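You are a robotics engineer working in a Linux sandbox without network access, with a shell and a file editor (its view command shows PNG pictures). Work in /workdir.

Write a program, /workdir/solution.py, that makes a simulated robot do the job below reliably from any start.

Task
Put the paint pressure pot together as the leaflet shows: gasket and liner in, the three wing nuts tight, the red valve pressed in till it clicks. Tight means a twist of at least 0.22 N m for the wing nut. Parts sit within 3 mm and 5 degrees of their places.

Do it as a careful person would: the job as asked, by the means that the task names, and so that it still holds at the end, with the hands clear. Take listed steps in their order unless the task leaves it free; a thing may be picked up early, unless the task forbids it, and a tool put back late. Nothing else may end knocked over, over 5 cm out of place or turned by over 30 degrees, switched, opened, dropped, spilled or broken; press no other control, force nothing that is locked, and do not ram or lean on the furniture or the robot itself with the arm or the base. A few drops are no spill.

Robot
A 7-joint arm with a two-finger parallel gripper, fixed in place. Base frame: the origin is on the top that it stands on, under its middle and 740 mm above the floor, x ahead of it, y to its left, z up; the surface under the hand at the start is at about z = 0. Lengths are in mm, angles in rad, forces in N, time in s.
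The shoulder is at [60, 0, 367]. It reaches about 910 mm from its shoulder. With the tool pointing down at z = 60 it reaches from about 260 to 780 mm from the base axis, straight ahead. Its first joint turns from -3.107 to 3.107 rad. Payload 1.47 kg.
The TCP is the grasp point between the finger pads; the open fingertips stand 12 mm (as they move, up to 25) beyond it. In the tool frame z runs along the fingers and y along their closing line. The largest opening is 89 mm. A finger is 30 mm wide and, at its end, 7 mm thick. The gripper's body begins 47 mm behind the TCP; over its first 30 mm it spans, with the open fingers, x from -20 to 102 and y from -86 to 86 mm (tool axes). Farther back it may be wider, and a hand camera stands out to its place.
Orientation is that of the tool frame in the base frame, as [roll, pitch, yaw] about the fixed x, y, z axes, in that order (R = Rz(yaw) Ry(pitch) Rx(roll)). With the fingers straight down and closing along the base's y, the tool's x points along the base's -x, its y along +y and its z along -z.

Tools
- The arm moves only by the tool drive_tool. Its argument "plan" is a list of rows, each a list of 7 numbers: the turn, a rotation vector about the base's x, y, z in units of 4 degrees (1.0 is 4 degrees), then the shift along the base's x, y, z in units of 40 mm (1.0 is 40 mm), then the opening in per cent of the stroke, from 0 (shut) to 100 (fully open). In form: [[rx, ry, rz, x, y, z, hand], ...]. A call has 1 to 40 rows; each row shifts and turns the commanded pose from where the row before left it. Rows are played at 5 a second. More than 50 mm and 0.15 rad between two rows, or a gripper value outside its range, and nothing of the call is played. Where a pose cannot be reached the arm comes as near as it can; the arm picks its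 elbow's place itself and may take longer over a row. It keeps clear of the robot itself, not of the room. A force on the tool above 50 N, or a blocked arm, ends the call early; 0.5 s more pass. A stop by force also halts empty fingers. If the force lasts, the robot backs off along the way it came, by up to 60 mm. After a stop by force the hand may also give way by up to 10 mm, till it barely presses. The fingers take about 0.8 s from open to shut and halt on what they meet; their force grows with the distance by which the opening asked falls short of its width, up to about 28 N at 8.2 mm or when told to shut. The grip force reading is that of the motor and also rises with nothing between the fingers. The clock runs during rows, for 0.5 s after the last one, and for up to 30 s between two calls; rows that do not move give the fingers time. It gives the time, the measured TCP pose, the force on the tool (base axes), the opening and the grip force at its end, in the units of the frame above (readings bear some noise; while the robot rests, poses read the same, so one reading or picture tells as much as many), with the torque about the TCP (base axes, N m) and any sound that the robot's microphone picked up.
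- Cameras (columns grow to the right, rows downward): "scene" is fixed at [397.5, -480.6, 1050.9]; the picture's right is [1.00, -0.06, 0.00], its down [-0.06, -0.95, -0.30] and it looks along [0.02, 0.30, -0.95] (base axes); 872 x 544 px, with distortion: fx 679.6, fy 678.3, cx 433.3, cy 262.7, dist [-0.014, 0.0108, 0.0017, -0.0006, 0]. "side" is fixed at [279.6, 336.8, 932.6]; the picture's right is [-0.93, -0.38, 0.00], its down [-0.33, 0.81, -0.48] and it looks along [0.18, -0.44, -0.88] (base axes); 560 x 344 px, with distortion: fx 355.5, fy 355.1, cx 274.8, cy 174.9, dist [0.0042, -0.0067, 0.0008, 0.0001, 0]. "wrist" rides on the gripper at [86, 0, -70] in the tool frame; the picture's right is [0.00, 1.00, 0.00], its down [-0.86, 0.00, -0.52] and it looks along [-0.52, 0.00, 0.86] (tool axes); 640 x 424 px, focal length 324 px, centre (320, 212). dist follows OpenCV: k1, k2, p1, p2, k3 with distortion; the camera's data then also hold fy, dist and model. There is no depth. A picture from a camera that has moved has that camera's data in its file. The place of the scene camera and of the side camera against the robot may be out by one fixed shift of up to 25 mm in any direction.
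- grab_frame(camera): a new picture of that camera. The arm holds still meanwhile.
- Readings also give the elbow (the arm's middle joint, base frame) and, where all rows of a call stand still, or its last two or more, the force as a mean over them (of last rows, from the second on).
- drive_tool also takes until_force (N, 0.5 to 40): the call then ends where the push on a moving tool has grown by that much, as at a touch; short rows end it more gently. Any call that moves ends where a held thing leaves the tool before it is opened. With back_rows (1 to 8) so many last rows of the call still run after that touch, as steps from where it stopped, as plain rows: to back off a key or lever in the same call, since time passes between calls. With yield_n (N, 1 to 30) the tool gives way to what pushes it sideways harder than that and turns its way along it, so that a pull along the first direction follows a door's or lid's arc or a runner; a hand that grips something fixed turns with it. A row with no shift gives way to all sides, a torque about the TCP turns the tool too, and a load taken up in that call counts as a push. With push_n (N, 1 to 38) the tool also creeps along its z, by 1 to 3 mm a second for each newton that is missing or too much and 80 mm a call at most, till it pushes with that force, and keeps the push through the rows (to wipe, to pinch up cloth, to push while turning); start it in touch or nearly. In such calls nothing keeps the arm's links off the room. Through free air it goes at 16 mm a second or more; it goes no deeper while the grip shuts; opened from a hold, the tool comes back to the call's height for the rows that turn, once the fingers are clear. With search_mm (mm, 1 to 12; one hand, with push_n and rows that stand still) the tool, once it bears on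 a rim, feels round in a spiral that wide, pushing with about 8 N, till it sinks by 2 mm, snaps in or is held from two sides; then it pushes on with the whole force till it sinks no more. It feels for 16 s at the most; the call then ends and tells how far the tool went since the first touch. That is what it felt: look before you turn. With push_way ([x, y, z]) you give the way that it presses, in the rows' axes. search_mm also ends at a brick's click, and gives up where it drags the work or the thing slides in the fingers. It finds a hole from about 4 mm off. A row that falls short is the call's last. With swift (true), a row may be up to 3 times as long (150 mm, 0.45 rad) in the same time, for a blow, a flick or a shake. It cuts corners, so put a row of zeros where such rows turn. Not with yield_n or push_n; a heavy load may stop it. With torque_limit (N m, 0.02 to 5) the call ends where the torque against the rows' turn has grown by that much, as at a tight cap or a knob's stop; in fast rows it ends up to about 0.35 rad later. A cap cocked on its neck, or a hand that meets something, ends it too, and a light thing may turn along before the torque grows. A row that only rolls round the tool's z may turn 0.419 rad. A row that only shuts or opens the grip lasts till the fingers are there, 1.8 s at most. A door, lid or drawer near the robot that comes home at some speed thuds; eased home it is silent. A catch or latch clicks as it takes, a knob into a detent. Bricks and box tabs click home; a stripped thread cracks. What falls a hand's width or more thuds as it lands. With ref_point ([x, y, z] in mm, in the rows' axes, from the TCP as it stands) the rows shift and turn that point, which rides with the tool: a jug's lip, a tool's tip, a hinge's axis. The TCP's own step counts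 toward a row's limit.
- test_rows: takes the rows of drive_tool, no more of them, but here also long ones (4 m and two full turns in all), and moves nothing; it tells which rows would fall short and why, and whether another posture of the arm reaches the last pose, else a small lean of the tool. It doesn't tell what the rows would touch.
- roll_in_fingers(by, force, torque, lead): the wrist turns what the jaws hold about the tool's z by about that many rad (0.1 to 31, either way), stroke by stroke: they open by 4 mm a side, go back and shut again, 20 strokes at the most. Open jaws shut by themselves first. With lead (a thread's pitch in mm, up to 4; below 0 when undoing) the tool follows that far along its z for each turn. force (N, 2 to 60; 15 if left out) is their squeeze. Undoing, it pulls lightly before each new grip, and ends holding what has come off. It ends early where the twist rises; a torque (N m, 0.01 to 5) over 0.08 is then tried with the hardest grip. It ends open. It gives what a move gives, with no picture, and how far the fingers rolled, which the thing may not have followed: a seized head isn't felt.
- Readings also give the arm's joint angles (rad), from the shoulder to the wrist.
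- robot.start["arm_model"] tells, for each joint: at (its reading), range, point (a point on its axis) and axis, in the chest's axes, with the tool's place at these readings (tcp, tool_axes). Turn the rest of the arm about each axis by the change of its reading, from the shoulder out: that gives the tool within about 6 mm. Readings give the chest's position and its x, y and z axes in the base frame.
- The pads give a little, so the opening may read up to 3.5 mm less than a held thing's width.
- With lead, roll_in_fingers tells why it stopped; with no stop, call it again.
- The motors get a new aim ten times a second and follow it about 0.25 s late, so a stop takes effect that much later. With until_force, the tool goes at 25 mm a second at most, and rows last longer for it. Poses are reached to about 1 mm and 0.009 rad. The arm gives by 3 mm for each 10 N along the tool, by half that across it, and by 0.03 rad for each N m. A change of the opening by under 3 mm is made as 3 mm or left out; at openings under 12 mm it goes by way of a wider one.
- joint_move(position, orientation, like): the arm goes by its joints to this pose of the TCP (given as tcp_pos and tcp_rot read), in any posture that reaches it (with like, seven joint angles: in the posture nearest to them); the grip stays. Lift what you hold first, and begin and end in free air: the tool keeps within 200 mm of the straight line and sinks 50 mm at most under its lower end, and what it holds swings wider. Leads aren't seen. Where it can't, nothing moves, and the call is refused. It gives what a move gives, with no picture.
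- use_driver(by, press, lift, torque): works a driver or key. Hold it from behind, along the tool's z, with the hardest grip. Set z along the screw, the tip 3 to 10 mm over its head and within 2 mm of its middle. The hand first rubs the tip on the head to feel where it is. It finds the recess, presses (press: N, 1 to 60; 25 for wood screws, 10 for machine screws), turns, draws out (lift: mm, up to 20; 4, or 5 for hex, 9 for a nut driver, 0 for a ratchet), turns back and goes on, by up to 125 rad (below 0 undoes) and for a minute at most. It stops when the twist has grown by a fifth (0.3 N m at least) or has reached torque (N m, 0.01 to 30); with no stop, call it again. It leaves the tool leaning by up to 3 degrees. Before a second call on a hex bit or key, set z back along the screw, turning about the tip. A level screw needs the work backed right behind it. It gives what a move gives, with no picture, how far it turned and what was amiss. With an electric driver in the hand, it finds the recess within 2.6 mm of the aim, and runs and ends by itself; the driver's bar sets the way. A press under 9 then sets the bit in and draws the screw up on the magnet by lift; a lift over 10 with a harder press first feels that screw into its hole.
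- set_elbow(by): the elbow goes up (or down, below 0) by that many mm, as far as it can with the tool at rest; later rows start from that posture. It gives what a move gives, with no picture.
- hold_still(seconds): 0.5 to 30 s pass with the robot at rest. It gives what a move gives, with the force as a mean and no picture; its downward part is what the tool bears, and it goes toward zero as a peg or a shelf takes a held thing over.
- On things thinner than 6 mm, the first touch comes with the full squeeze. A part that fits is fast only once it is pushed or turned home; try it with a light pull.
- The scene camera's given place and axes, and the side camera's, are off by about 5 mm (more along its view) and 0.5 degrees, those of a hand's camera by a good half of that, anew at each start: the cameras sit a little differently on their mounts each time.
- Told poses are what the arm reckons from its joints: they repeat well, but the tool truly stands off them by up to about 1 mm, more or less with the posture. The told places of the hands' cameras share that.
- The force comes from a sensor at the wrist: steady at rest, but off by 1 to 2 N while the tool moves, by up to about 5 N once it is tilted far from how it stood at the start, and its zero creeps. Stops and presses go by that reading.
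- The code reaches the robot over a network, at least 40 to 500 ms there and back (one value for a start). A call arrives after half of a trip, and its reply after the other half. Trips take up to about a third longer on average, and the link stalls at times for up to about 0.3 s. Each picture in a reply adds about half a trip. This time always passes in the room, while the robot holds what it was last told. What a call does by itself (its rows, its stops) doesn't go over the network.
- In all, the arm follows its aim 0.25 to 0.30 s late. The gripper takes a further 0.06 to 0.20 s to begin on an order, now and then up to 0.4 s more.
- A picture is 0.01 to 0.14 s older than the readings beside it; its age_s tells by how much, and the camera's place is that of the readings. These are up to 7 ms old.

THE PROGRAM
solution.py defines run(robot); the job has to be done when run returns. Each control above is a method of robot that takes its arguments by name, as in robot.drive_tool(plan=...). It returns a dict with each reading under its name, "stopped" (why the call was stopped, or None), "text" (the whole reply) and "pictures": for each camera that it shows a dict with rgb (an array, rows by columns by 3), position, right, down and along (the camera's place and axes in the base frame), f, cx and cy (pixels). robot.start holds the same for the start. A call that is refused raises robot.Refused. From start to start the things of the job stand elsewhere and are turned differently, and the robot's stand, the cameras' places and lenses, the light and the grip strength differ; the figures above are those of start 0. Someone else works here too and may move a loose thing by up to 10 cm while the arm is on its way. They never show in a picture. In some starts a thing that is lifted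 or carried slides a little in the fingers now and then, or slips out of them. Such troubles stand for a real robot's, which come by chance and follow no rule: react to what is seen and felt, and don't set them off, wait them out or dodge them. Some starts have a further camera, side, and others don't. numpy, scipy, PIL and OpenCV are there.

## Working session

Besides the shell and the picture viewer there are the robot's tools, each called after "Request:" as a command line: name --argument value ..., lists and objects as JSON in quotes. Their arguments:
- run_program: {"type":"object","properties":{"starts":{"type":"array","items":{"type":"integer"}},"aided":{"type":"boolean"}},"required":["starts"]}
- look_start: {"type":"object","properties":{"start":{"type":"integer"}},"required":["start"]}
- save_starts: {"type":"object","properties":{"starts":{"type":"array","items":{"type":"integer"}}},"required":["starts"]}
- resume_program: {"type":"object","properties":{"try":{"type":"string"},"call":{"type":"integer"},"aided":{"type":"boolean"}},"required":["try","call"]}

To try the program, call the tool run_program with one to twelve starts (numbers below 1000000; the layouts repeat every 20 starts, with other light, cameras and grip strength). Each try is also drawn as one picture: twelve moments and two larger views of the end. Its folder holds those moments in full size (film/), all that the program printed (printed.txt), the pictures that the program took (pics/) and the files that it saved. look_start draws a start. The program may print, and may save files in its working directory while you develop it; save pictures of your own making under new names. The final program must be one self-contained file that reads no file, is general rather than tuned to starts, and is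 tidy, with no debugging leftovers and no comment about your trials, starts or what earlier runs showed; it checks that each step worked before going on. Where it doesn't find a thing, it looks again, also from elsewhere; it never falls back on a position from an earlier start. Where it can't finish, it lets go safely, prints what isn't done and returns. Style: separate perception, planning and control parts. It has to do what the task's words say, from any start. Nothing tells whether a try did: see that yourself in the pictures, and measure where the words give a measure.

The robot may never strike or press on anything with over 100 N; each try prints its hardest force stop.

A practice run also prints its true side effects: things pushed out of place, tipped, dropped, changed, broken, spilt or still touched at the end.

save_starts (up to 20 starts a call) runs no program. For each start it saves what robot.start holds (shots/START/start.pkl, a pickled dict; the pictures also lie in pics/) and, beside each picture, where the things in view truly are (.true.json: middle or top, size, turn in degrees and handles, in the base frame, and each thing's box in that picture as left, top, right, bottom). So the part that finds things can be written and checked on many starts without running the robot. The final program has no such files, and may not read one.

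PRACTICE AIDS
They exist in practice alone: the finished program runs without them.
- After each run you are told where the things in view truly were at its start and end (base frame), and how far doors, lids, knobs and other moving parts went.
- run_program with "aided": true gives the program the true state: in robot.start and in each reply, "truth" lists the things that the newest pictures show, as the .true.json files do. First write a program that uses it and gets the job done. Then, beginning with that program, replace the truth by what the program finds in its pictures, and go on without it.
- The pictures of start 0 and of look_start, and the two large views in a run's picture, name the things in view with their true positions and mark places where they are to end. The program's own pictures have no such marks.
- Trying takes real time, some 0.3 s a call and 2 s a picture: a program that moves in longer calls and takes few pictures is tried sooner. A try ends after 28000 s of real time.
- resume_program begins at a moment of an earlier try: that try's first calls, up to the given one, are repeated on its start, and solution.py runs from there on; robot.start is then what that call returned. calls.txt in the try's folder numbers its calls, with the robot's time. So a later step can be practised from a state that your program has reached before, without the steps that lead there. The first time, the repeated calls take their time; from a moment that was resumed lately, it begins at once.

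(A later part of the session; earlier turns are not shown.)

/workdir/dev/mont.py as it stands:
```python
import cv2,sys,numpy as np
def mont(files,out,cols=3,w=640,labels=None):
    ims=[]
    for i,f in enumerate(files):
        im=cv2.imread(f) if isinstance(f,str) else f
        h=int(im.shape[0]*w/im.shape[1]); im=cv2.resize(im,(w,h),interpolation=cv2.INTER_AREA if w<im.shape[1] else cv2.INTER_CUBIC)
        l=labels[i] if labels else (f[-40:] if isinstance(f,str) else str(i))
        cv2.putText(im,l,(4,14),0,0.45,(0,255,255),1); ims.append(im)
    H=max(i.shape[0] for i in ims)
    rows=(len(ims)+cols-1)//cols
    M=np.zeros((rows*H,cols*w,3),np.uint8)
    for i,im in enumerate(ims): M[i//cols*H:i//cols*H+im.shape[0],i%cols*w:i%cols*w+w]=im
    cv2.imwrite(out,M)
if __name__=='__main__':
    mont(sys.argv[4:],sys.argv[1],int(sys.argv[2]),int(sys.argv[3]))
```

```bash
cd /workdir; cat src/30_plan.py
```

```text
# ======================================================================================
# Planning
# ======================================================================================

DOWN = np.diag([-1.0, 1.0, -1.0])
STAND_OFF, TRAVEL_HEIGHT, UNSEEN_HEIGHT, STEEPEST = 45.0, 150.0, 280.0, 92 * DEG


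@dataclass(frozen=True)
class Handle:
    """A feature of a part on which the fingers can close, at right angles to the part's axis."""
    width: float
    points: tuple  # points of the part that may come between the pads, the best first
    depths: tuple  # how far the fingertips reach past that point, the best first
    leans: range  # degrees between the fingers and the part's axis
    asides: tuple = (0,)  # how far the point may lie from the middle of the pads
    bearings: tuple = ()  # degrees of the closing line about the axis; any, if none are given
    ring: float = 0.0  # the radius of a ring that is taken by its wall
    squeeze: float = 0.0  # the opening to ask for while holding
    cost: float = 0.0

    def grasps(self, up):
        """Tool poses in the part's frame, and their costs; `up` is the vertical in that frame."""
        bearings = np.array(self.bearings) * DEG if self.bearings else np.arctan2(up[1], up[0]) + np.arange(24) * 15 * DEG
        leans = sorted({sign * lean * DEG for lean in self.leans for sign in (1, -1)})
        rotations = np.array([rot(EZ * bearing) @ rot(EY * lean) @ DOWN for bearing in bearings for lean in leans])
        frames, costs = [], []
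        for (i, point), (j, depth), aside, wall in itertools.product(
                enumerate(self.points), enumerate(self.depths), self.asides, {self.ring, -self.ring}):
            frames.append(pose(point - rotations @ (aside, wall, fingertip(self.width) - depth), rotations))
            costs.append(np.full(len(rotations), self.cost + 0.3 * i + 0.4 * j + 0.02 * abs(aside)))
        return np.vstack(frames), np.concatenate(costs)

    @property
    def wide(self):
        return self.width + 18

    @property
    def loose(self):
        return self.width + 9


@dataclass(frozen=True)
class Part:
    """How a part is taken and where it goes; heights are counted from its seat."""
    model: Model
    handles: tuple
    seat: float  # the height of its seat in the pot's frame
    stages: tuple  # the heights at which it is lined up on its way in
    drop: float  # from this height it may be left to sink home
    keyed: float = 0.0  # the period of the turns at which it fits; any turn, if 0
    rests: tuple = (0,)  # degrees of tilt at which it can be set down on the mat

    def sits(self, thing, seat):
        offset = thing.middle - apply(seat, self.model.middle)
        return (norm(offset[:2]) < 2.2 and abs(offset[2]) < 2.5
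                and gap(aligned(seat, thing.pose, self.keyed), thing.pose)[1] * self.model.radius < 3)


GASKET_PART = Part(GASKET, (Handle(17.5, ((0, 0, 2.2),), (7, 4, 1.6), range(0, 31, 10), (0, -11, 11), ring=39.3),),
                   seat=92, stages=(60, 22), drop=13)
LINER_PART = Part(LINER, (Handle(58, ((0, 0, 83), (0, 0, 50), (0, 0, 12)), (10, 5), range(0, 166, 15), squeeze=51),),
                  seat=18, stages=(135, 90), drop=16, rests=(0, 90))
LID_PART = Part(LID, (Handle(26, ((0, 0, 41),), (14, 9, 5), range(0, 91, 10), (0, -6, 6)),
                      Handle(7, ((0, 0, -25), (0, 0, -40)), (12, 7), range(60, 151, 10), cost=1.5),
                      Handle(21, tuple(apply(stud, (0, 0, 11)) for stud in STUDS), (9, 5), range(0, 181, 20), cost=2)),
                seat=97, stages=(120, 48), drop=2, keyed=LID.period, rests=(56.5,))
NUT_PART = Part(NUT, (Handle(18, ((0, 0, 7),), (4.5, 2, 0), range(0, 61, 10), (0, -8, 8), (0, 180, -15, 15, 165, 195)),
                      Handle(3.5, ((0, 0, 18), (14, 0, 17), (-14, 0, 17)), (4, 2.5), range(0, 61, 10), (0, -8, 8), (0, 180), cost=0.9),
                      Handle(36.6, ((0, 0, 15.5),), (8, 5, 2), range(0, 91, 10), (0, -9, 9), (90, 270), cost=1)),
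                seat=126.5, stages=(18,), drop=3)
VALVE_PART = Part(VALVE, (Handle(19.6, ((0, 0, 30), (0, 0, 17)), (9, 6, 3), range(0, 151, 10), (0, -8, 8)),),
                  seat=137, stages=(20,), drop=3, rests=(88,))


def lean_of(tools):
    return np.pi - tilt(tools)


def backed(tools, distance):
    return tools @ pose((0, 0, -distance))


class Arm:
    """The arm's kinematics, for many postures at once."""

    def __init__(self, start):
        model, chest = start["arm_model"], pose(start["chest position"], np.transpose(start["chest axes"]))
        self.at, self.range = np.array(model["at"]), np.transpose(model["range"]) + [[0.18], [-0.18]]
        self.points, self.axes = apply(chest, model["point"]), unit(model["axis"]) @ chest[:3, :3].T
        self.tool = chest @ pose(model["tcp"], np.transpose(model["tool_axes"]))
        self.shoulder, elbow, wrist = self.points[[1, 3, 5]]
        self.stretch = 0.975 * (norm(elbow - self.shoulder) + norm(wrist - elbow))

    def forward(self, joints):
        """The tool's poses, and a point on each joint's axis and its direction."""
        frames, points, axes = pose(), [], []
        for point, axis, angles in zip(self.points, self.axes, (joints - self.at).T):
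            rotations = Rotation.from_rotvec(np.outer(angles, axis)).as_matrix()
            frames = frames @ pose(point - rotations @ point, rotations)
            points.append(frames[:, :3] @ np.r_[point, 1])
            axes.append(frames[:, :3, :3] @ axis)
        return frames @ self.tool, np.stack(points, 1), np.stack(axes, 1)

    def solve(self, tools, joints=None):
        """Joint angles for tool poses, with the elbow up, and whether each pose is reached."""
        if joints is None:
            x, y, _ = (tools[:, :3, 3] - self.shoulder).T
            joints = np.tile([0, 0.2, 0, 1.8, 0, 1.0, 0], (len(tools), 1))
            joints[:, 0] = np.arctan2(y, x)
            twist = self.forward(joints)[0][:, :3, :3].swapaxes(1, 2) @ tools[:, :3, :3]
            joints[:, 6] = np.arctan2(twist[:, 1, 0] - twist[:, 0, 1], twist[:, 0, 0] + twist[:, 1, 1])
            joints[:, 4] = np.copysign(0.3, joints[:, 6])
        pull = np.array([0, 0, 8e-4, 0, 1e-4, 0, 0])
        for turn in range(24):
            reached, points, axes = self.forward(joints)
            error = np.c_[(tools - reached)[:, :3, 3] / 300, rotvec(tools[:, :3, :3] @ reached[:, :3, :3].swapaxes(1, 2))]
            jacobian = np.concatenate([np.cross(axes, reached[:, None, :3, 3] - points) / 300, axes], 2)
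            excess = joints - np.clip(joints, *self.range)
            step = np.linalg.solve(jacobian @ jacobian.swapaxes(1, 2) + np.eye(7) * (pull + 1e-3 + 0.1 * (excess != 0))[:, None],
                                   jacobian @ error[..., None] - (turn < 20) * (pull * joints + 0.1 * excess)[..., None])[..., 0]
            joints = joints + step / np.maximum(1, np.abs(step).max(1, keepdims=True) / 0.4)
        return joints, (norm(error) < 0.003) & (norm(excess) < 0.05) & (norm(points[:, 5] - self.shoulder) < self.stretch)

    def balls(self, joints, load):
        """Balls that stand for the forearm, the wrist, and a load given in the tool frame."""
        tools, points, _ = self.forward(joints)
        elbow, wrist, flange = points[:, 3], points[:, 5], tools[:, :3] @ (0, 0, -235, 1)
        centres = np.stack([elbow, (elbow + wrist) / 2, (elbow + 3 * wrist) / 4, wrist, flange], 1)
        return np.concatenate([centres, apply(tools, load[:, :3])], 1), np.r_[75, 75, 70, 70, 55, load[:, 3]]


@dataclass
class Transfer:
    """A way to take a part (the tool's pose in its frame, and the shift that lifts it clear) and where to put it."""
    handle: Handle
    grasp: np.ndarray
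    lift: np.ndarray
    goal: np.ndarray
    cost: float


class Planner:
    """Chooses viewpoints, grasps and routes that keep clear of the bench and of the given things."""

    def __init__(self, arm, mat, things, shunned=()):
        self.arm, self.mat, self.things, self.shunned = arm, mat, things, shunned
        self.planes = np.array([[0, 0, 1, -UNSEEN_HEIGHT if mat is None else 1]])
        if mat is not None:
            around_robot = [arm.shoulder + 450 * heading(angle * DEG) for angle in range(0, 360, 30)]
            outline = cv2.approxPolyDP(cv2.convexHull(np.vstack([mat, around_robot])[:, :2].astype(np.int32)), 15, True)
            self.planes = np.vstack([self.planes, -np.insert(ConvexHull(outline[:, 0]).equations, 2, 0, axis=1)])

    def _room(self, centres, radii, extra=()):
        """The clearance of each ball."""
        room = functools.reduce(np.minimum, (centres @ plane[:3] + plane[3] for plane in self.planes))
        for thing in (*self.things, *extra):
            near = norm(centres - thing.middle) < thing.model.radius + radii + 32
            if near.any():
                room[near] = np.minimum(room[near], thing.distance(centres[near]))
        return room - radii

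    def route(self, joints, target, load):
        """Tool poses with their joint angles that lead to the target, high enough to keep the load clear; or None."""
        ends = np.array([self.arm.forward(joints[None])[0][0], target])
        last, reached = self.arm.solve(ends[1:])
        if not reached[0]:
            return None
        ends_joints, lowest = np.vstack([joints, last]), (apply(ends, load[:, :3])[..., 2] - load[:, 3]).min(1)
        base = TRAVEL_HEIGHT if norm((ends[0] - ends[1])[:2, 3]) > 90 else 0
        for rise in (0, 40, 90, 150, 220, 300):
            lifts = np.maximum(0, max(base, lowest.min()) + rise - lowest)
            raised = shifted(ends, np.outer(lifts, EZ))
            vias, reached = self.arm.solve(raised, ends_joints)
            used = lifts > 15
            corners = np.vstack([joints, vias[used], last])
            if reached[used].all() and self._passable(self._divided(corners, 0.04), load):
                postures = self._divided(corners, np.r_[1.0, 1.5, 1.5, 1.5, 2, 2, 7])[1:]
                return list(zip([*self.arm.forward(postures)[0][:-1], target], postures))
        return None

    @staticmethod
    def _divided(corners, step):
        legs = [np.linspace(a, b, int(np.max(np.abs(b - a) / step)) + 2)[1:] for a, b in zip(corners, corners[1:])]
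        return np.vstack([corners[0], *legs])

    def _passable(self, path, load):
        """Whether a path keeps a margin from everything; near its ends it may be as close as they are."""
        room = self._room(*self.arm.balls(path, load)).min(1)
        places = self.arm.forward(path)[0][:, :3, 3]
        wanted = [min(room[end] - 1, 5) + 0.1 * norm(places - places[end]) for end in (0, -1)]
        return np.all(room >= np.minimum(20, np.minimum(*wanted)))

    def overview(self, radius, height, bearings):
        """Tool poses from which the camera looks down on the bench, along an arc round the robot."""
        for bearing in np.array(bearings) * DEG:
            rotation = rot(EZ * (bearing + np.pi / 2)) @ rot(EY * 25 * DEG) @ DOWN
            eye = self.arm.shoulder * [1, 1, 0] + radius * heading(bearing) + height * EZ
            yield pose(eye - rotation @ CAMERA[:3, 3], rotation)

    def viewpoints(self, thing, count, eyes, joints, load):
        """Tool poses from which the camera has a close, clear sight of a thing, each well apart from the others and the given eyes."""
        leans = [rot(heading(2 * np.pi * share) * lean * DEG) for lean in (0, 15, 30, 45) for share in fractions(lean, 3)]
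        rotations = np.array([lean @ rot(EZ * yaw * DEG) @ DOWN for lean in leans for yaw in range(0, 360, 24)])
        sights = rotations @ rot(-EY * 6 * DEG) @ CAMERA[:3, 2]
        distance = 160 + 0.9 * thing.model.radius
        sights, rotations = np.vstack([sights, sights]), np.vstack([rotations, rotations])
        distances = np.repeat([distance, distance + 90], len(sights) // 2)
        tools = pose(thing.middle - distances[:, None] * sights - rotations @ CAMERA[:3, 3], rotations)
        postures, reached = self.arm.solve(tools)
        rays = thing.middle - sights[:, None] * np.arange(thing.model.radius + 10, distance, 10)[:, None]
        costs = (2 * lean_of(tools) ** 2 + 2 * (sights[:, 2] + 0.8) ** 2 + (distances - distance) / 120
                 + 0.01 * postures[:, 6] ** 4 + 2 * (self._room(rays, 10).min(1) < 0))
        clear = reached.copy()
        clear[reached] = self._room(*self.arm.balls(postures[reached], load[::3])).min(1, initial=99) > 20
        tools, postures, sights, costs, chosen = tools[clear], postures[clear], sights[clear], costs[clear], []
        for _ in range(min(count, len(tools))):
            used = [*(thing.middle - eye for eye in eyes), *sights[chosen]]
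            likeness = sum(np.clip(1 - angle_between(sights, sight) / (50 * DEG), 0, 1) for sight in used)
            chosen.append(np.argmin(costs + 3 * likeness))
        chosen.sort(key=lambda i: postures[i, 6], reverse=bool(joints[6] > 0))
        return tools[chosen]

    def _rate(self, tools, openings, shift, part=None):
        """A cost for working at each tool pose and leaving it by the shift; inf where that is not possible."""
        costs = np.zeros(len(tools))
        for tool in self.shunned:
            costs += 0.6 * np.all(norm((tools - tool)[:, :3].swapaxes(1, 2)) < (0.4, 0.4, 0.1, 15), 1)
        for opening, back in (*((opening, 0) for opening in openings), (max(openings), 20), (max(openings), STAND_OFF)):
            live, balls = np.flatnonzero(costs < np.inf), hand_balls(opening)
            centres = apply(backed(tools[live], back), balls[:, :3])
            room = self._room(centres, balls[:, 3])
            costs[live] += np.where(room.min(1) > 0, 0.002 * np.exp(-np.abs(room) / 4).sum(1), np.inf)
            if part and len(live):
                room = part.distance(centres.reshape(-1, 3)).reshape(room.shape) - balls[:, 3]
                costs[live[room.min(1) < (0 if opening == max(openings) else -2.4)]] = np.inf
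        live, joints = np.flatnonzero(costs < np.inf), None
        for poses in (tools, backed(tools, STAND_OFF), shifted(tools, shift)) if len(live) else ():
            joints, reached = self.arm.solve(poses[live], joints)
            clear = self._room(*self.arm.balls(joints, np.zeros((0, 4)))).min(1) > 5
            costs[live] += np.where(reached & clear, 0.002 * joints[:, 6] ** 4 + 0.05 * joints[:, 2] ** 2, np.inf)
        return costs

    def _lift(self, thing):
        """The shift that takes a part clear of everything: straight up, unless something hangs over it."""
        ways = [EZ, *(unit(EZ + slope * heading(angle * DEG)) for slope in (0.6, 2) for angle in range(0, 360, 30))]
        lengths, options = np.arange(0, 170, 6), []
        for way in ways:
            room = self._room(thing.hull + lengths[:, None, None] * way, 0).min(1)
            free = max(7, np.argmax(room > 30))
            options.append((min(0, room[:free].min() - min(room[0], 0) + 1.5), lengths[free] * way))
            if not options[-1][0]:
                break
        return max(options, key=lambda option: option[0])[1]

    def _transfers(self, handle, thing, lift, goals, drop, entry):
        """Ways to take a thing by a handle to one of the goal poses, roughly the best first."""
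        grasps, costs = handle.grasps(thing.pose[2, :3])
        take_leans = lean_of(thing.pose @ grasps)
        put_leans = np.arccos(np.clip(-goals[:, 2, :3] @ grasps[:, :3, 2].T, -1, 1))
        costs = costs + take_leans ** 2 + put_leans.min(0) ** 2
        order = np.argsort(costs)
        order, trials = order[np.maximum(take_leans, put_leans.min(0))[order] < STEEPEST], 150
        for batch in np.split(order, range(200, len(order), 200)):
            rated = costs[batch] + self._rate(thing.pose @ grasps[batch], (handle.wide, handle.width), lift, thing)
            for cost, i in sorted(zip(rated[rated < np.inf], batch[rated < np.inf]))[:min(trials, 40)]:
                ends, trials = np.argsort(put_leans[:, i], kind="stable")[:48], trials - 1
                totals = cost + put_leans[ends, i] ** 2 - put_leans[:, i].min() ** 2 + self._rate(
                    shifted(goals[ends], EZ * drop) @ grasps[i], (handle.loose, handle.width), EZ * entry)
                if totals.min() < np.inf:
                    yield Transfer(handle, grasps[i], lift, goals[ends[totals.argmin()]], totals.min())

    def transfer(self, part, thing, goals, drop, entry):
        """The best way to take a thing to one of the goal poses, from `entry` above it to within `drop`; or None."""
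        lift, found = self._lift(thing), []
        for handle in part.handles:
            if all(transfer.cost > handle.cost for transfer in found):
                found += itertools.islice(self._transfers(handle, thing, lift, goals, drop, entry), 5)
        return min(found, key=lambda transfer: transfer.cost, default=None)

    def to_seat(self, part, thing, seat):
        turns = np.arange(0, 2 * np.pi - 0.1, part.keyed or 15 * DEG)
        return self.transfer(part, thing, np.array([seat @ spin(turn) for turn in turns]), part.drop, part.stages[0])

    def rests(self, part, lean):
        """Poses at which a part can lie with this tilt on bare mat, well clear of everything and in easy reach."""
        bare = cKDTree(self.mat).query_ball_point(self.mat, 85, return_length=True) * MAT_CELL ** 2 / (np.pi * 85 ** 2)
        room = np.min([thing.distance(self.mat + 60 * EZ) for thing in self.things], 0)
        merit = 600 * bare + np.minimum(room, 170) - 0.4 * np.abs(norm((self.mat - self.arm.shoulder)[:, :2]) - 470)
        merit -= 0.1 * min(norm(self.mat - thing.middle) for thing in self.things if thing.model is POT)
        spots = []
        for _ in range(3):
            spots.append(self.mat[merit.argmax()])
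            merit = merit - 100 * (norm(self.mat - spots[-1]) < 70)
        rolls = np.arange(0, 2 * np.pi - 0.1, part.model.period or 15 * DEG) if lean else [0]
        lying = [part.model.resting(rot(EX * lean) @ rot(EZ * roll)) for roll in rolls]
        return np.vstack([pose(spot) @ spin(turn * DEG) @ lying for spot in spots for turn in range(0, 360, 30)])

    def to_mat(self, part, thing):
        """A way to set a part down, as upright as can be, where it can be taken afresh; or None."""
        for lean in np.array(part.rests) * DEG:
            transfer = self.transfer(part, thing, self.rests(part, lean), 1, STAND_OFF)
            if transfer:
                return transfer
        return None

    def rest_for(self, part, handle, held):
        """A pose on the mat at which a part that is held like this can be let go; or None."""
        for lean in np.array(part.rests) * DEG:
            goals = self.rests(part, lean)
            goals = goals[np.argsort(lean_of(goals @ inverse(held)), kind="stable")[:150]]
            tools = shifted(goals, EZ) @ inverse(held)
            costs = lean_of(tools) ** 2 + self._rate(tools, (handle.loose, handle.width), EZ * STAND_OFF)
            if costs.min() < np.inf:
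                return goals[costs.argmin()]
        return None

    def _handiest(self, tools, roll):
        joints, reached = self.arm.solve(tools)
        return tools[np.argmin(np.abs(joints[:, 6] - roll) + 9 * ~reached)]

    def over_nut(self, nut):
        """The upright tool pose that has the pads at a nut's hub."""
        upright = aligned(pose(nut.middle - NUT.middle), nut.pose, 0)
        grasp = pose(EZ * (fingertip(18) + 3.5), DOWN)
        return self._handiest(np.array([upright @ spin(turn) @ grasp for turn in (0, np.pi)]), -0.5)

    def on_valve(self, valve):
        """The upright tool pose that has the shut fingertips on the valve's cap."""
        top = apply(valve.pose, EZ * VALVE.high[2]) + EZ * fingertip(0)
        return self._handiest(pose(top, [rot(EZ * yaw * DEG) @ DOWN for yaw in range(0, 360, 15)]), 0)
```

```bash
cd /workdir; cat src/40_control.py; cat src/50_job.py
```

```text
# ======================================================================================
# Control
# ======================================================================================

ROW_SHIFT, ROW_TURN, ROW_ROLL, MOST_ROWS = 40.0, 4 * DEG, 0.32, 40
TOUCH = 3.5


class Setback(Exception):
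    """A step went wrong in a way that another attempt may mend."""


class Driver:
    """Moves the arm and the fingers, and reads the sensors."""

    def __init__(self, robot):
        self.robot, self.reading, self.camera = robot, robot.start, Camera()
        self.opening, self.sounds = STROKE, []

    @property
    def tool(self):
        return pose(self.reading["tcp_pos"], Rotation.from_euler("xyz", self.reading["tcp_rot"]).as_matrix())

    @property
    def joints(self):
        return np.array(self.reading["joint angles"])

    @property
    def width(self):
        return self.reading["gripper_width"]

    def _call(self, control, **arguments):
        """Runs one of the robot's controls; True if it was not stopped on the way."""
        try:
            self.reading = getattr(self.robot, control)(**arguments)
        except self.robot.Refused as refusal:
            raise Setback(f"the robot refused a move ({refusal})") from refusal
        if self.reading.get("heard"):
            self.sounds.append(str(self.reading["heard"]))
        return not self.reading["stopped"]

    def _drive(self, turn, shift, rows, **options):
        row = np.r_[turn / rows / ROW_TURN, shift / rows / ROW_SHIFT, 100 * self.opening / STROKE].tolist()
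        return all(self._call("drive_tool", plan=[row] * min(MOST_ROWS, rows - done), **options)
                   for done in range(0, rows, MOST_ROWS))

    def look(self):
        picture = self.robot.grab_frame(camera="wrist")["pictures"]["wrist"]
        return View(picture, self.camera, self.tool, self.width)

    def feel(self):
        """Force and torque on the resting tool."""
        self._call("hold_still", seconds=0.5)
        return np.array(self.reading["ft_force"]), np.array(self.reading["moment"])

    def grip(self, opening):
        if opening != self.opening:
            self.opening = opening
            self._drive(np.zeros(3), np.zeros(3), 1)

    def swing_to(self, tool, joints):
        return self._call("joint_move", position=tool[:3, 3].tolist(), like=joints.tolist(),
                          orientation=Rotation.from_matrix(tool[:3, :3]).as_euler("xyz").tolist())

    def move(self, target, step=20.0, **options):
        """Goes straight to a pose; False if a force stopped the tool or a load left it."""
        turn, shift = rotvec(target[:3, :3] @ self.tool[:3, :3].T), (target - self.tool)[:3, 3]
        return self._drive(turn, shift, int(max(norm(shift) / step, norm(turn) / 0.12)) + 1, **options)

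    def settle(self, target):
        """Goes to a pose in free air, as exactly as the arm can."""
        for _ in range(3):
            distance, angle = gap(self.tool, target)
            if (distance < 0.45 and angle < 0.01) or not self.move(target):
                break

    def roll(self, angle, rate=ROW_ROLL):
        """Turns the hand about its own axis; above 0 is clockwise for a tool that points down."""
        return self._drive(self.tool[:3, 2] * angle, np.zeros(3), int(abs(angle) / rate) + 1)


# ======================================================================================
# The job
# ======================================================================================

SURVEYS = ((480, 450, range(-80, 81, 20)), (560, 400, range(70, -71, -20)), (330, 400, range(-75, 76, 30)))
ATTEMPTS = 9
SNUG, TIGHT = 0.12, 0.33
STROKE_END, NUT_OPENING = np.pi / 2, 46.0


class GaveUp(Exception):
    """The job cannot go on."""


@dataclass
class Load:
    """A part in the fingers: its pose in the tool frame, and the opening at which it is held."""
    part: Part
    thing: Thing
    handle: Handle
    held: np.ndarray
    width: float


class Job:
    def __init__(self, robot):
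        self.driver, self.arm, self.bench = Driver(robot), Arm(robot.start), Bench()
        self.load, self.shunned = None, []

    # ---- getting about and looking ----

    def planner(self, *left_out):
        things = self.bench.things(self.load and self.load.thing, *left_out)
        return Planner(self.arm, self.bench.mat, things, self.shunned)

    def balls(self):
        """Balls that stand for the hand and its load."""
        if not self.load:
            return hand_balls(self.driver.opening)
        hull = apply(self.load.held, self.load.thing.model.hull)
        return np.vstack([hand_balls(self.load.handle.width), np.c_[hull, np.full(len(hull), 2)]])

    def check_load(self):
        """Keeps track of the part in the fingers, and notices when it has left them."""
        load = self.load
        if load:
            load.thing.pose = self.driver.tool @ load.held
            if self.driver.width < (load.width + 2 * load.handle.squeeze) / 3:
                load.thing.pose = shifted(load.thing.pose, -EZ * load.thing.hull[:, 2].min())
                load.thing.support, self.load = FAINT, None
                raise Setback(f"the {load.thing.model.name} slipped out of the fingers")

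    def travel(self, target):
        route = self.planner().route(self.driver.joints, target, self.balls())
        if not route:
            raise Setback("there is no clear way for the arm")
        for tool, joints in route:
            arrived = self.driver.swing_to(tool, joints)
            self.check_load()
            if not arrived:
                raise Setback("the arm was stopped on its way")

    def look_from(self, tools):
        views = []
        for tool in tools:
            try:
                self.travel(tool)
                views.append(self.driver.look())
            except Setback:
                if self.load or self.driver.opening < STROKE:
                    raise
        return views

    def inspect(self, thing, count, earlier=()):
        """Close views of a thing, from other sides than the earlier ones."""
        if not self.load:
            self.driver.grip(STROKE)
        eyes = [view.eye for view in earlier]
        return self.look_from(self.planner(thing).viewpoints(thing, count, eyes, self.driver.joints, self.balls()))

    def survey(self):
        """Finds the pot, the fixtures and the parts, and learns the camera's error on the pot."""
        bench, views = self.bench, []
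        for arc in SURVEYS:
            views += self.look_from(self.planner().overview(*arc))
            self.driver.camera.learn_mat(views)
            bench.fixtures[1:] = []
            bench.fixtures += bench.seek(LEAFLET, views)[:1]
            bench.pot = next((fit for fit in bench.seek(POT, views) if fit.support > FAINT), None)
            if bench.pot:
                break
        else:
            raise GaveUp("the pot is nowhere to be seen")
        bench.calibrate(views)
        bench.map_mat(views)
        bench.calibrate(views + self.inspect(bench.pot, 4))
        for model in (GASKET, LINER, LID):
            bench.note_loose(model, views)
        for model in (LID_BOARD, GASKET_BOARD):
            bench.fixtures += bench.seek(model, views)[:1]
        bench.note_loose(VALVE, views)
        bench.note_loose(NUT, views, len(STUDS))

    def searches(self, model):
        """Looks for a part from ever new places, pausing after each."""
        yield
        for arc in SURVEYS:
            self.bench.note_loose(model, self.look_from(self.planner().overview(*arc)))
            yield
            self.bench.note_on_pot(model, self.inspect(self.bench.pot, 3))
            yield

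    def locate(self, model):
        """A loose part of this kind, placed exactly by close views; the bench is searched anew if need be."""
        for _ in self.searches(model):
            for thing in [thing for thing in self.bench.loose if thing.model is model]:
                if thing in self.bench.loose and self.examine(thing):
                    return thing
                self.bench.forget(thing)
        raise GaveUp(f"no {model.name} is to be seen")

    def examine(self, thing):
        """Places a thing by close views, more of them if it has strayed or is tilted; False if it is not there."""
        views = []
        for _ in range(3):
            expected = thing.middle
            views = views[-2:] + self.inspect(thing, 2, views)
            if norm(expected - self.bench.pot.middle) < POT.radius:
                self.bench.place_pot(views, search=True)
            self.bench.place(thing, views)
            plain = thing.support > SURE and tilt(thing.pose) < 2 * DEG
            if thing.support < FAINT or ((plain or len(views) > 2) and norm(thing.middle - expected) < 35):
                break
        return thing.support > LIKELY

    # ---- taking and putting ----

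    def take(self, part, thing, transfer):
        driver, handle, tool = self.driver, transfer.handle, thing.pose @ transfer.grasp
        doubted = any(norm((tool - other)[:3, 3]) < 30 for other in self.shunned)
        self.shunned.append(tool)
        driver.grip(handle.wide)
        self.travel(backed(tool, STAND_OFF))
        if not doubted and not self.bench.still_there(thing, driver.look()):
            raise Setback(f"the {thing.model.name} has moved")
        if driver.move(backed(tool, 4), until_force=TOUCH):
            driver.move(tool, until_force=TOUCH)
        if gap(driver.tool, tool)[0] > 2.5:
            raise Setback(f"the fingers did not get round the {thing.model.name}")
        held = inverse(driver.tool) @ thing.pose
        held[1, 3] = inverse(transfer.grasp)[1, 3]
        driver.grip(handle.squeeze)
        if not max(handle.width - 4.5, handle.width / 3) < driver.width < handle.width + 4:
            raise Setback(f"the fingers missed the {thing.model.name}")
        self.load = Load(part, thing, handle, held, driver.width)
        driver.move(shifted(driver.tool, transfer.lift), step=12)
        self.check_load()

    def line_up(self, goal, height, keyed):
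        """Holds the load that far above a goal in the pot's frame, by a look at both; gives the tool's pose for the goal."""
        driver, load, pot = self.driver, self.load, self.bench.pot
        for _ in range(3):
            view = driver.look()
            load.held = see_in_hand(view, load.thing.model, load.held).pose
            self.check_load()
            if not self.bench.place_pot([view]):
                self.find_pot()
                self.travel(shifted(pot.pose @ goal, EZ * load.part.stages[0]) @ inverse(load.held))
            tool = aligned(pot.pose @ goal, load.thing.pose, keyed) @ inverse(load.held)
            distance, angle = gap(driver.tool, shifted(tool, EZ * height))
            driver.settle(shifted(tool, EZ * height))
            self.check_load()
            if distance < 4 and angle < 4 * DEG:
                break
        return tool

    def find_pot(self):
        if not any(self.bench.place_pot(self.inspect(self.bench.pot, 2), search=True) for _ in range(2)):
            raise Setback("the pot is not where it was")

    def lower(self, tool, drop):
        """Lowers the load until it touches, feeling about if it catches; False if it stays over `drop` short."""
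        driver = self.driver
        for aside in (np.zeros(3), *(1.3 * heading(angle * DEG) for angle in (0, 180, 60, 240, 120, 300))):
            if aside.any():
                driver.settle(shifted(tool, aside + EZ * (driver.tool[2, 3] - tool[2, 3] + 3)))
            driver.move(shifted(tool, aside - 3 * EZ), step=3, until_force=TOUCH)
            self.check_load()
            if driver.tool[2, 3] - tool[2, 3] < drop:
                return True
        return False

    def release(self):
        load, self.load = self.load, None
        self.driver.grip(load.handle.loose)
        self.driver.move(backed(self.driver.tool, STAND_OFF))

    def insert(self, transfer):
        load, pot = self.load, self.bench.pot
        part, goal = load.part, inverse(pot.pose) @ transfer.goal
        self.travel(shifted(transfer.goal, EZ * part.stages[0]) @ inverse(load.held))
        for _ in range(2):
            tool = self.line_up(goal, part.stages[0], part.keyed)
            for height in part.stages[1:]:
                self.driver.move(shifted(tool, EZ * height), until_force=TOUCH)
                tool = self.line_up(goal, height, part.keyed)
            if self.lower(tool, part.drop):
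                self.release()
                load.thing.pose = aligned(pot.pose @ goal, load.thing.pose, part.keyed)
                return
            self.driver.move(shifted(tool, EZ * part.stages[0]))
        raise Setback(f"the {part.model.name} does not go in")

    def set_down(self, goal):
        load = self.load
        self.travel(shifted(goal, EZ * STAND_OFF) @ inverse(load.held))
        load.held = see_in_hand(self.driver.look(), load.thing.model, load.held).pose
        self.driver.move(shifted(goal, EZ * STAND_OFF) @ inverse(load.held))
        self.driver.move(shifted(goal, -EZ * 10) @ inverse(load.held), step=4, until_force=TOUCH)
        self.check_load()
        self.release()

    def recover(self):
        """After a setback: puts down whatever is in the fingers, and draws the hand back."""
        if self.load:
            goal = self.planner().rest_for(self.load.part, self.load.handle, self.load.held)
            with contextlib.suppress(Setback):
                if goal is not None:
                    self.set_down(goal)
        if self.load:
            self.driver.move(shifted(self.driver.tool, -EZ * self.load.thing.hull[:, 2].min()), until_force=TOUCH)
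            self.load.thing.pose = self.driver.tool @ self.load.held
            self.release()
        self.driver.grip(min(STROKE, max(self.driver.opening, round(self.driver.width) + 9)))
        self.driver.move(backed(self.driver.tool, STAND_OFF))

    def fit(self, part, place=pose()):
        """Brings a part to its seat over a place on the pot, and sees that it sits there."""
        bench, self.shunned = self.bench, []
        for _ in range(ATTEMPTS):
            thing = self.locate(part.model)
            seat = bench.pot.pose @ shifted(place, EZ * part.seat)
            if part.sits(thing, seat):
                bench.forget(thing)
                bench.fitted.append(thing)
                return thing
            planner = self.planner(thing)
            direct = planner.to_seat(part, thing, seat)
            transfer = direct or planner.to_mat(part, thing)
            if not transfer:
                raise GaveUp(f"the {part.model.name} lies where the hand cannot take it")
            try:
                self.take(part, thing, transfer)
                if direct:
                    self.insert(transfer)
                else:
                    self.set_down(transfer.goal)
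            except Setback as setback:
                print(f"Trying again: {setback}.")
                self.recover()
        raise GaveUp(f"the {part.model.name} would not go into its place")

    # ---- the wing nuts ----

    def reach_nut(self, nut):
        """Brings the open fingers down round a nut's hub, with room to turn it clockwise."""
        if not self.examine(nut):
            raise GaveUp("a wing nut is no longer to be seen on its stud")
        tool = self.planner().over_nut(nut)
        self.driver.grip(NUT_OPENING)
        self.travel(backed(tool, STAND_OFF))
        self.driver.move(backed(tool, 3), until_force=TOUCH)
        self.driver.settle(tool)
        return tool

    def next_stroke(self, centre):
        """Lets go of the nut and turns back by half a turn, to the same place between its wings."""
        driver = self.driver
        driver.grip(NUT_OPENING)
        driver.roll(-np.pi)
        driver.settle(aligned(centre, driver.tool, 0))

    def leave_nut(self, nut):
        nut.pose = aligned(nut.pose, self.driver.tool @ pose(rotation=DOWN), 0)
        self.driver.grip(NUT_OPENING)
        self.driver.move(backed(self.driver.tool, STAND_OFF))

    def run_down(self, nut, lid):
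        """Spins a nut down its stud until it is just clear of the lid's lug."""
        driver = self.driver
        for _ in range(4):
            slack = (inverse(lid.pose) @ nut.pose)[2, 3] - LUG_HEIGHT
            if slack < 1.6:
                return
            centre, angle = self.reach_nut(nut), 2 * np.pi * (slack - 0.8) / PITCH
            while True:
                stroke = min(angle, STROKE_END - driver.joints[6])
                driver.grip(0)
                driver.roll(stroke)
                sunk, angle = -EZ * PITCH * stroke / (2 * np.pi), angle - stroke
                centre, nut.pose = shifted(centre, sunk), shifted(nut.pose, sunk)
                if angle < 0.5:
                    break
                self.next_stroke(centre)
            self.leave_nut(nut)
            self.examine(nut)
        raise GaveUp("a wing nut does not run down its stud")

    def tighten(self, nut, torque):
        """Turns a nut in small steps until it resists with that torque; gives the angle that this took."""
        driver, centre = self.driver, self.reach_nut(nut)
        zero, twist, turned_by = driver.feel()[1][2], 0.0, 0.0
        while twist < torque:
            if turned_by > 6 * np.pi:
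                raise GaveUp("a wing nut does not get tight")
            if driver.joints[6] > STROKE_END + 3 * twist:
                centre = shifted(centre, -EZ * PITCH / 4)
                self.next_stroke(centre)
            step = np.clip(1.1 * (torque - twist), 0.05, 0.3) if twist > 0.05 else 0.3
            driver.grip(0)
            driver.roll(step, rate=0.15)
            twist, turned_by = driver.feel()[1][2] - zero, turned_by + step
        self.leave_nut(nut)
        return turned_by

    def fit_nuts(self):
        lid, nuts = self.bench.fitted[-1], []
        for stud in STUDS:
            nuts.append(self.fit(NUT_PART, stud))
            self.run_down(nuts[-1], lid)
        for torque in (SNUG, TIGHT, TIGHT):
            for nut in nuts:
                self.tighten(nut, torque)

    # ---- the valve ----

    def fit_valve(self):
        driver, valve = self.driver, self.fit(VALVE_PART)
        tool = self.planner().on_valve(valve)
        driver.grip(0)
        self.travel(backed(tool, 25))
        for force in (28, 36):
            driver.settle(backed(tool, 4))
            driver.sounds.clear()
            driver.move(backed(tool, -22), step=1.5, until_force=force)
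            driver.move(backed(tool, 25))
            if driver.sounds:
                return
        raise GaveUp("the valve does not click")

    def withdraw(self):
        self.recover()
        with contextlib.suppress(Setback):
            self.travel(next(self.planner().overview(450, 430, [self.driver.joints[0] / DEG])))


def run(robot):
    job = Job(robot)
    steps = [("finding the parts", job.survey),
             ("the gasket", lambda: job.fit(GASKET_PART)),
             ("the liner", lambda: job.fit(LINER_PART)),
             ("the lid", lambda: job.fit(LID_PART)),
             ("the wing nuts", job.fit_nuts),
             ("the valve", job.fit_valve)]
    try:
        while steps:
            steps[0][1]()
            print(f"Done: {steps.pop(0)[0]}.")
    except (GaveUp, Setback) as reason:
        print(f"Stopped, as {reason}. Not done: {', '.join(name for name, _ in steps)}.")
    job.withdraw()
```

```bash
cd /workdir; cat dev/shim.py; cat dev/data.py; cat dev/build.sh; ls runs | tail -20; ls runs/019_start9 runs/019_start2; ls -la --time-style=full-iso runs/019_start9 runs/019_start2 runs/018_start5 | head -50
```

```text
# ---------------- development shim: logging, recording ----------------
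import pickle as _pk, time as _tm, traceback as _tb, sys as _sys
np.set_printoptions(suppress=True, precision=1, linewidth=200)
_NAMES={'pressure pot':(POT,(0,0,68)),'black gasket':(GASKET,(0,0,2.6)),'cup':(LINER,(0,0,45.7)),'pot lid':(LID,(0,10,-8)),'nut':(NUT,(0,0,11.6)),'valve':(VALVE,(0,0,20)),'lid board':(LID_BOARD,(0,0,39)),'gasket board':(GASKET_BOARD,(0,0,8.7)),'leaflet':(LEAFLET,(0,0,133))}
class _Rec:
    def __init__(s, robot):
        s.r, s.start, s.Refused, s.log, s.truth, s.t, s.cpu = robot, robot.start, robot.Refused, [], [], 0, _tm.process_time()
    def __getattr__(s, name):
        def call(**k):
            try: o = getattr(s.r, name)(**k)
            except s.Refused as e:
                s.log.append((name, k, str(e))); _say('REFUSED', name, e); raise
            s.log.append((name, k, {**o, 'pictures': {c: {a: b for a, b in p.items() if a != 'rgb'} for c, p in (o.get('pictures') or {}).items()}}))
            s.t = o.get('time_s', s.t)
            if name == 'grab_frame': s.truth = o.get('truth') or []
            else:
                ex = [l[:170] for l in o['text'].split('\n') if l.split(':')[0] not in ('time_s','tcp_pos','tcp_rot','ft_force','moment','gripper_width','grip_force','joint angles','elbow','chest position','chest axes','mean force','truth') and not l.startswith('joints allow') and 'as much as was asked' not in l and l.strip()]
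                if ex: _say('  !', name, ex)
            return o
        return call
_R = None
def _say(*a): print('[%d %.0fs c%.0f]' % (len(_R.log), _R.t, _tm.process_time() - _R.cpu), *a, flush=True)
def _desc(t, P=None):
    P = t.pose if P is None else P; s = '%s %s T%.1f Y%.0f s%.2f' % (t.model.name, P[:3, 3], tilt(P) / DEG, np.arctan2(P[1, 0], P[0, 0]) / DEG, t.support)
    c = [(apply(P @ spin(k * 2 * np.pi / 3 * (m is LID)), off) - u['centre'], u) for u in _R.truth for n, (m, off) in _NAMES.items() if m is t.model and u['name'].endswith(n) for k in range(3)]
    if c: e, u = min(c, key=lambda c: norm(c[0])); s += ' | err %s T%s Y%s' % (e, u['tilt'], u['yaw'])
    return s
def _wrap(owner, name, after):
    f = getattr(owner, name) if not isinstance(owner, dict) else owner[name]
    def g(*a, **k):
        r = f(*a, **k); m = after(r, *a, **k)
        if m: _say(name, m)
        return r
    owner.__setitem__(name, g) if isinstance(owner, dict) else setattr(owner, name, g)
def _tr(r, p, part, t, *a): return 'NONE' if r is None else 'w%.0f cost %.2f lean %.0f/%.0f tipz %.1f lift %s goal %s' % (r.handle.width, r.cost, lean_of(t.pose @ r.grasp) / DEG, lean_of(r.goal @ r.grasp) / DEG, apply(r.grasp, EZ * fingertip(r.handle.width))[2], r.lift, r.goal[:3, 3])
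_wrap(Job, 'survey', lambda r, j: 'cam %s %s\n   ' % (j.driver.camera.error[:3, 3], rotvec(j.driver.camera.error[:3, :3]) / DEG) + '\n   '.join(_desc(t).split('|')[0] for t in j.bench.fixtures[1:] + [j.bench.pot] + j.bench.loose))
_wrap(Bench, 'place', lambda r, b, t, v: '%dv ' % len(v) + _desc(t))
_wrap(Bench, 'place_pot', lambda r, b, v, **k: (not r or _VERBOSE) and '%s %dv ' % (r, len(v)) + _desc(b.pot))
_wrap(Bench, 'still_there', lambda r, *a: not r and 'NO')
_wrap(Planner, 'to_seat', _tr); _wrap(Planner, 'to_mat', _tr)
_wrap(globals(), 'see_in_hand', lambda r, v, m, h: 'd %s r %s w%.1f ' % (r.middle - apply(h, m.middle), rotvec(r.pose[:3, :3] @ h[:3, :3].T) / DEG, v.opening) + _desc(r, v.tool @ r.pose))
_wrap(Job, 'take', lambda r, j, *a: 'w %.1f f %.1f' % (j.driver.width, j.driver.reading['grip_force']))
_wrap(Driver, 'move', lambda r, d, t, step=20, **k: (not r or gap(d.tool, t)[0] > 2) and '%s left %s F %s' % (r, (d.tool - t)[:3, 3], d.reading['ft_force']))
_tw = []
_wrap(Driver, 'feel', lambda r, d: _tw.append('%.2f:%.2f' % (d.joints[6], r[1][2])))
def _tight(r, j, n, q): m = '%s %s ' % (q, r) + ' '.join(_tw); _tw.clear(); return m
_wrap(Job, 'tighten', _tight)
_VERBOSE = True
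_run = run
def run(robot):
    global _R
    _R = _Rec(robot)
    try: _run(_R)
    except Exception: _tb.print_exc(file=_sys.stdout)
    _say('end')
    if type(robot).__name__ != 'Replay': _pk.dump(({k: v for k, v in robot.start.items() if k != 'pictures'}, _R.log), open('log.pkl', 'wb'))
import sys,glob,pickle,time,os
sys.path.insert(0,'/workdir/dev')
os.environ['OPENBLAS_NUM_THREADS']='1'
_t=time.time()
for _f in sorted(glob.glob('/workdir/src/*.py')): exec(compile(open(_f).read(),_f,'exec'))
cv2.setNumThreads(1)
from mont import mont
np.set_printoptions(suppress=True,precision=2,linewidth=170)
ALL=[12]+[s for s in range(20,40) if s!=32]
FIX=pickle.load(open('/workdir/tmp/fix.pkl','rb'))
NAMES={'pressure pot':(POT,(0,0,68)),'black gasket':(GASKET,(0,0,2.6)),'cup':(LINER,(0,0,45.7)),'pot lid':(LID,(0,10,-8)),'nut':(NUT,(0,0,11.6)),'valve':(VALVE,(0,0,20)),'lid board':(LID_BOARD,(0,0,39)),'gasket board':(GASKET_BOARD,(0,0,8.7)),'leaflet':(LEAFLET,(0,0,133))}
def true_things(truths):
    o=[]
    for t in truths:
        for n,(m,off) in NAMES.items():
            if t['name'].endswith(n):
                R=rot(EZ*t['yaw']*DEG)@rot(EX*t['tilt']*DEG*(t['tilt']==180)); th=Thing(m,pose(np.array(t['centre'])-R@off,R)); th.t=t; th.off=np.array(off,float)
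                if not any(u.model is m and norm(u.middle-th.middle)<6 for u in o): o.append(th)
    return o
def load(s,fixed=True):
    d=s if isinstance(s,str) else sorted(glob.glob(f'/workdir/runs/00[4-7]_start{s}'))[0]
    cam=Camera(); vs=[]; T=[]
    if fixed: cam.error=FIX[s if not isinstance(s,str) else 0]
    for x in pickle.load(open(d+'/shots.pkl','rb')):
        if 'dist' in x['pic']: continue
        v=View(x['pic'],cam,pose(x['p'],x['R']),x['w']); v.tag=x['tag']; v.rgb=x['pic']['rgb']; v.truth=x['truth']; vs.append(v); T+=x['truth'] or []
    cam.learn_mat(vs[:9])
    return vs,true_things(T)
def overlay(v,things,size=480,pad=12,others=()):
    cov=v.cover(others)
    uv=np.vstack([v.project(apply(t.pose,t.model.points[Finder._edges(t.model,t.pose,v,cov)]))[0] for t in things]+[v.project(things[0].middle)[0][None]])
    c=(uv.min(0)+uv.max(0))/2; h=np.ptp(uv,axis=0).max()/2+pad; k=size/2/h
    M=np.array([[-k,0,size/2+k*c[0]],[0,-k,size/2+k*c[1]]]); im=cv2.warpAffine(v.rgb[:,:,::-1].copy(),M,(size,size),flags=cv2.INTER_CUBIC)
    for p in uv@M[:,:2].T+M[:,2]: cv2.circle(im,(int(p[0]*16),int(p[1]*16)),16,(255,0,255),-1,cv2.LINE_AA,4)
    return im
import json
@functools.lru_cache(None)
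def picfiles(run):
    fs=sorted(glob.glob(f'/workdir/runs/{run}/pics/*_wrist.png'),key=lambda f:(len(f),f)); ns=[int(l.split()[0]) for l in open(f'/workdir/runs/{run}/calls.txt') if 'grab' in l]
    return dict(zip(ns[::-1],fs[::-1]))
def runview(run,n,cam,opening=89):
    f=picfiles(run)[n]; p=json.load(open(f[:-4]+'.json')); p['rgb']=cv2.imread(f)[:,:,::-1]
    v=View(p,cam,pose(),opening); v.tool=v.told@inverse(CAMERA); v.rgb=p['rgb']; v.n=n; return v
def picnums(run): return sorted(picfiles(run))
def runcam(run):
    import re
    l=[l for l in open(f'/workdir/runs/{run}/printed.txt') if 'survey cam' in l][0]; a=[np.array(x.split(),float) for x in re.findall(r'\[([^\]]*)\]',l.split('cam')[1])]
    cam=Camera(); cam.error=pose(a[0],rot(a[1]*DEG)); cam.learn_mat([runview(run,n,cam) for n in picnums(run)[:9]]); return cam
cd /workdir; cat src/*.py > solution.py; [ "$1" = final ] || cat dev/shim.py >> solution.py; python3 -m py_compile solution.py && wc -l solution.py
007_start33
007_start34
007_start35
007_start36
007_start37
007_start38
007_start39
008_start0
009_start0
010_start0
011_start0
012_start0
013_start0
014_start0
015_start0
016_start0
017_start0
018_start5
019_start2
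019_start9
runs/019_start2:
calls.txt
film
film.png
log.pkl
pics
printed.txt
solution.py

runs/019_start9:
calls.txt
film
film.png
log.pkl
pics
printed.txt
solution.py
runs/018_start5:
total 1412
drwxr-xr-x  4 agent agent    4096 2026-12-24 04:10:23.411835265 +0000 .
drwxr-xr-x 37 agent agent    4096 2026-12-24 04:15:09.699822408 +0000 ..
-rw-r--r--  1 agent agent   15943 1970-01-01 00:00:00.000000000 +0000 calls.txt
drwxr-xr-x  2 agent agent    4096 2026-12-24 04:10:23.279835271 +0000 film
-rw-r--r--  1 agent agent 1307999 1970-01-01 00:00:00.000000000 +0000 film.png
drwxr-xr-x  2 agent agent    4096 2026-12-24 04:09:28.109200199 +0000 pics
-rw-r--r--  1 agent agent    9908 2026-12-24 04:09:40.571969604 +0000 printed.txt
-rw-r--r--  1 agent agent   88275 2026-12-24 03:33:42.754946577 +0000 solution.py

runs/019_start2:
total 2768
drwxr-xr-x  4 agent agent    4096 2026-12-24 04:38:42.715758951 +0000 .
drwxr-xr-x 37 agent agent    4096 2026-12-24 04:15:09.699822408 +0000 ..
-rw-r--r--  1 agent agent   11003 1970-01-01 00:00:00.000000000 +0000 calls.txt
drwxr-xr-x  2 agent agent    4096 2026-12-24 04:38:42.587758957 +0000 film
-rw-r--r--  1 agent agent 1442558 1970-01-01 00:00:00.000000000 +0000 film.png
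-rw-r--r--  1 agent agent 1241577 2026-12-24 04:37:51.743761240 +0000 log.pkl
drwxr-xr-x  2 agent agent   12288 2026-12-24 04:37:39.277544255 +0000 pics
-rw-r--r--  1 agent agent    9668 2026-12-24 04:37:51.721144616 +0000 printed.txt
-rw-r--r--  1 agent agent   90561 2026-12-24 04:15:09.709613687 +0000 solution.py

runs/019_start9:
total 3540
drwxr-xr-x  4 agent agent    4096 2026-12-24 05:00:35.915699977 +0000 .
drwxr-xr-x 37 agent agent    4096 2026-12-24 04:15:09.699822408 +0000 ..
-rw-r--r--  1 agent agent   19034 1970-01-01 00:00:00.000000000 +0000 calls.txt
drwxr-xr-x  2 agent agent    4096 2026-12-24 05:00:35.831699981 +0000 film
-rw-r--r--  1 agent agent 1329702 1970-01-01 00:00:00.000000000 +0000 film.png
-rw-r--r--  1 agent agent 2139421 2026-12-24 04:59:12.943703703 +0000 log.pkl
drwxr-xr-x  2 agent agent   12288 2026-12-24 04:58:57.470203087 +0000 pics
-rw-r--r--  1 agent agent   11658 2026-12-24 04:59:12.903703705 +0000 printed.txt
-rw-r--r--  1 agent agent   90561 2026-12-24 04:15:08.347822469 +0000 solution.py
```

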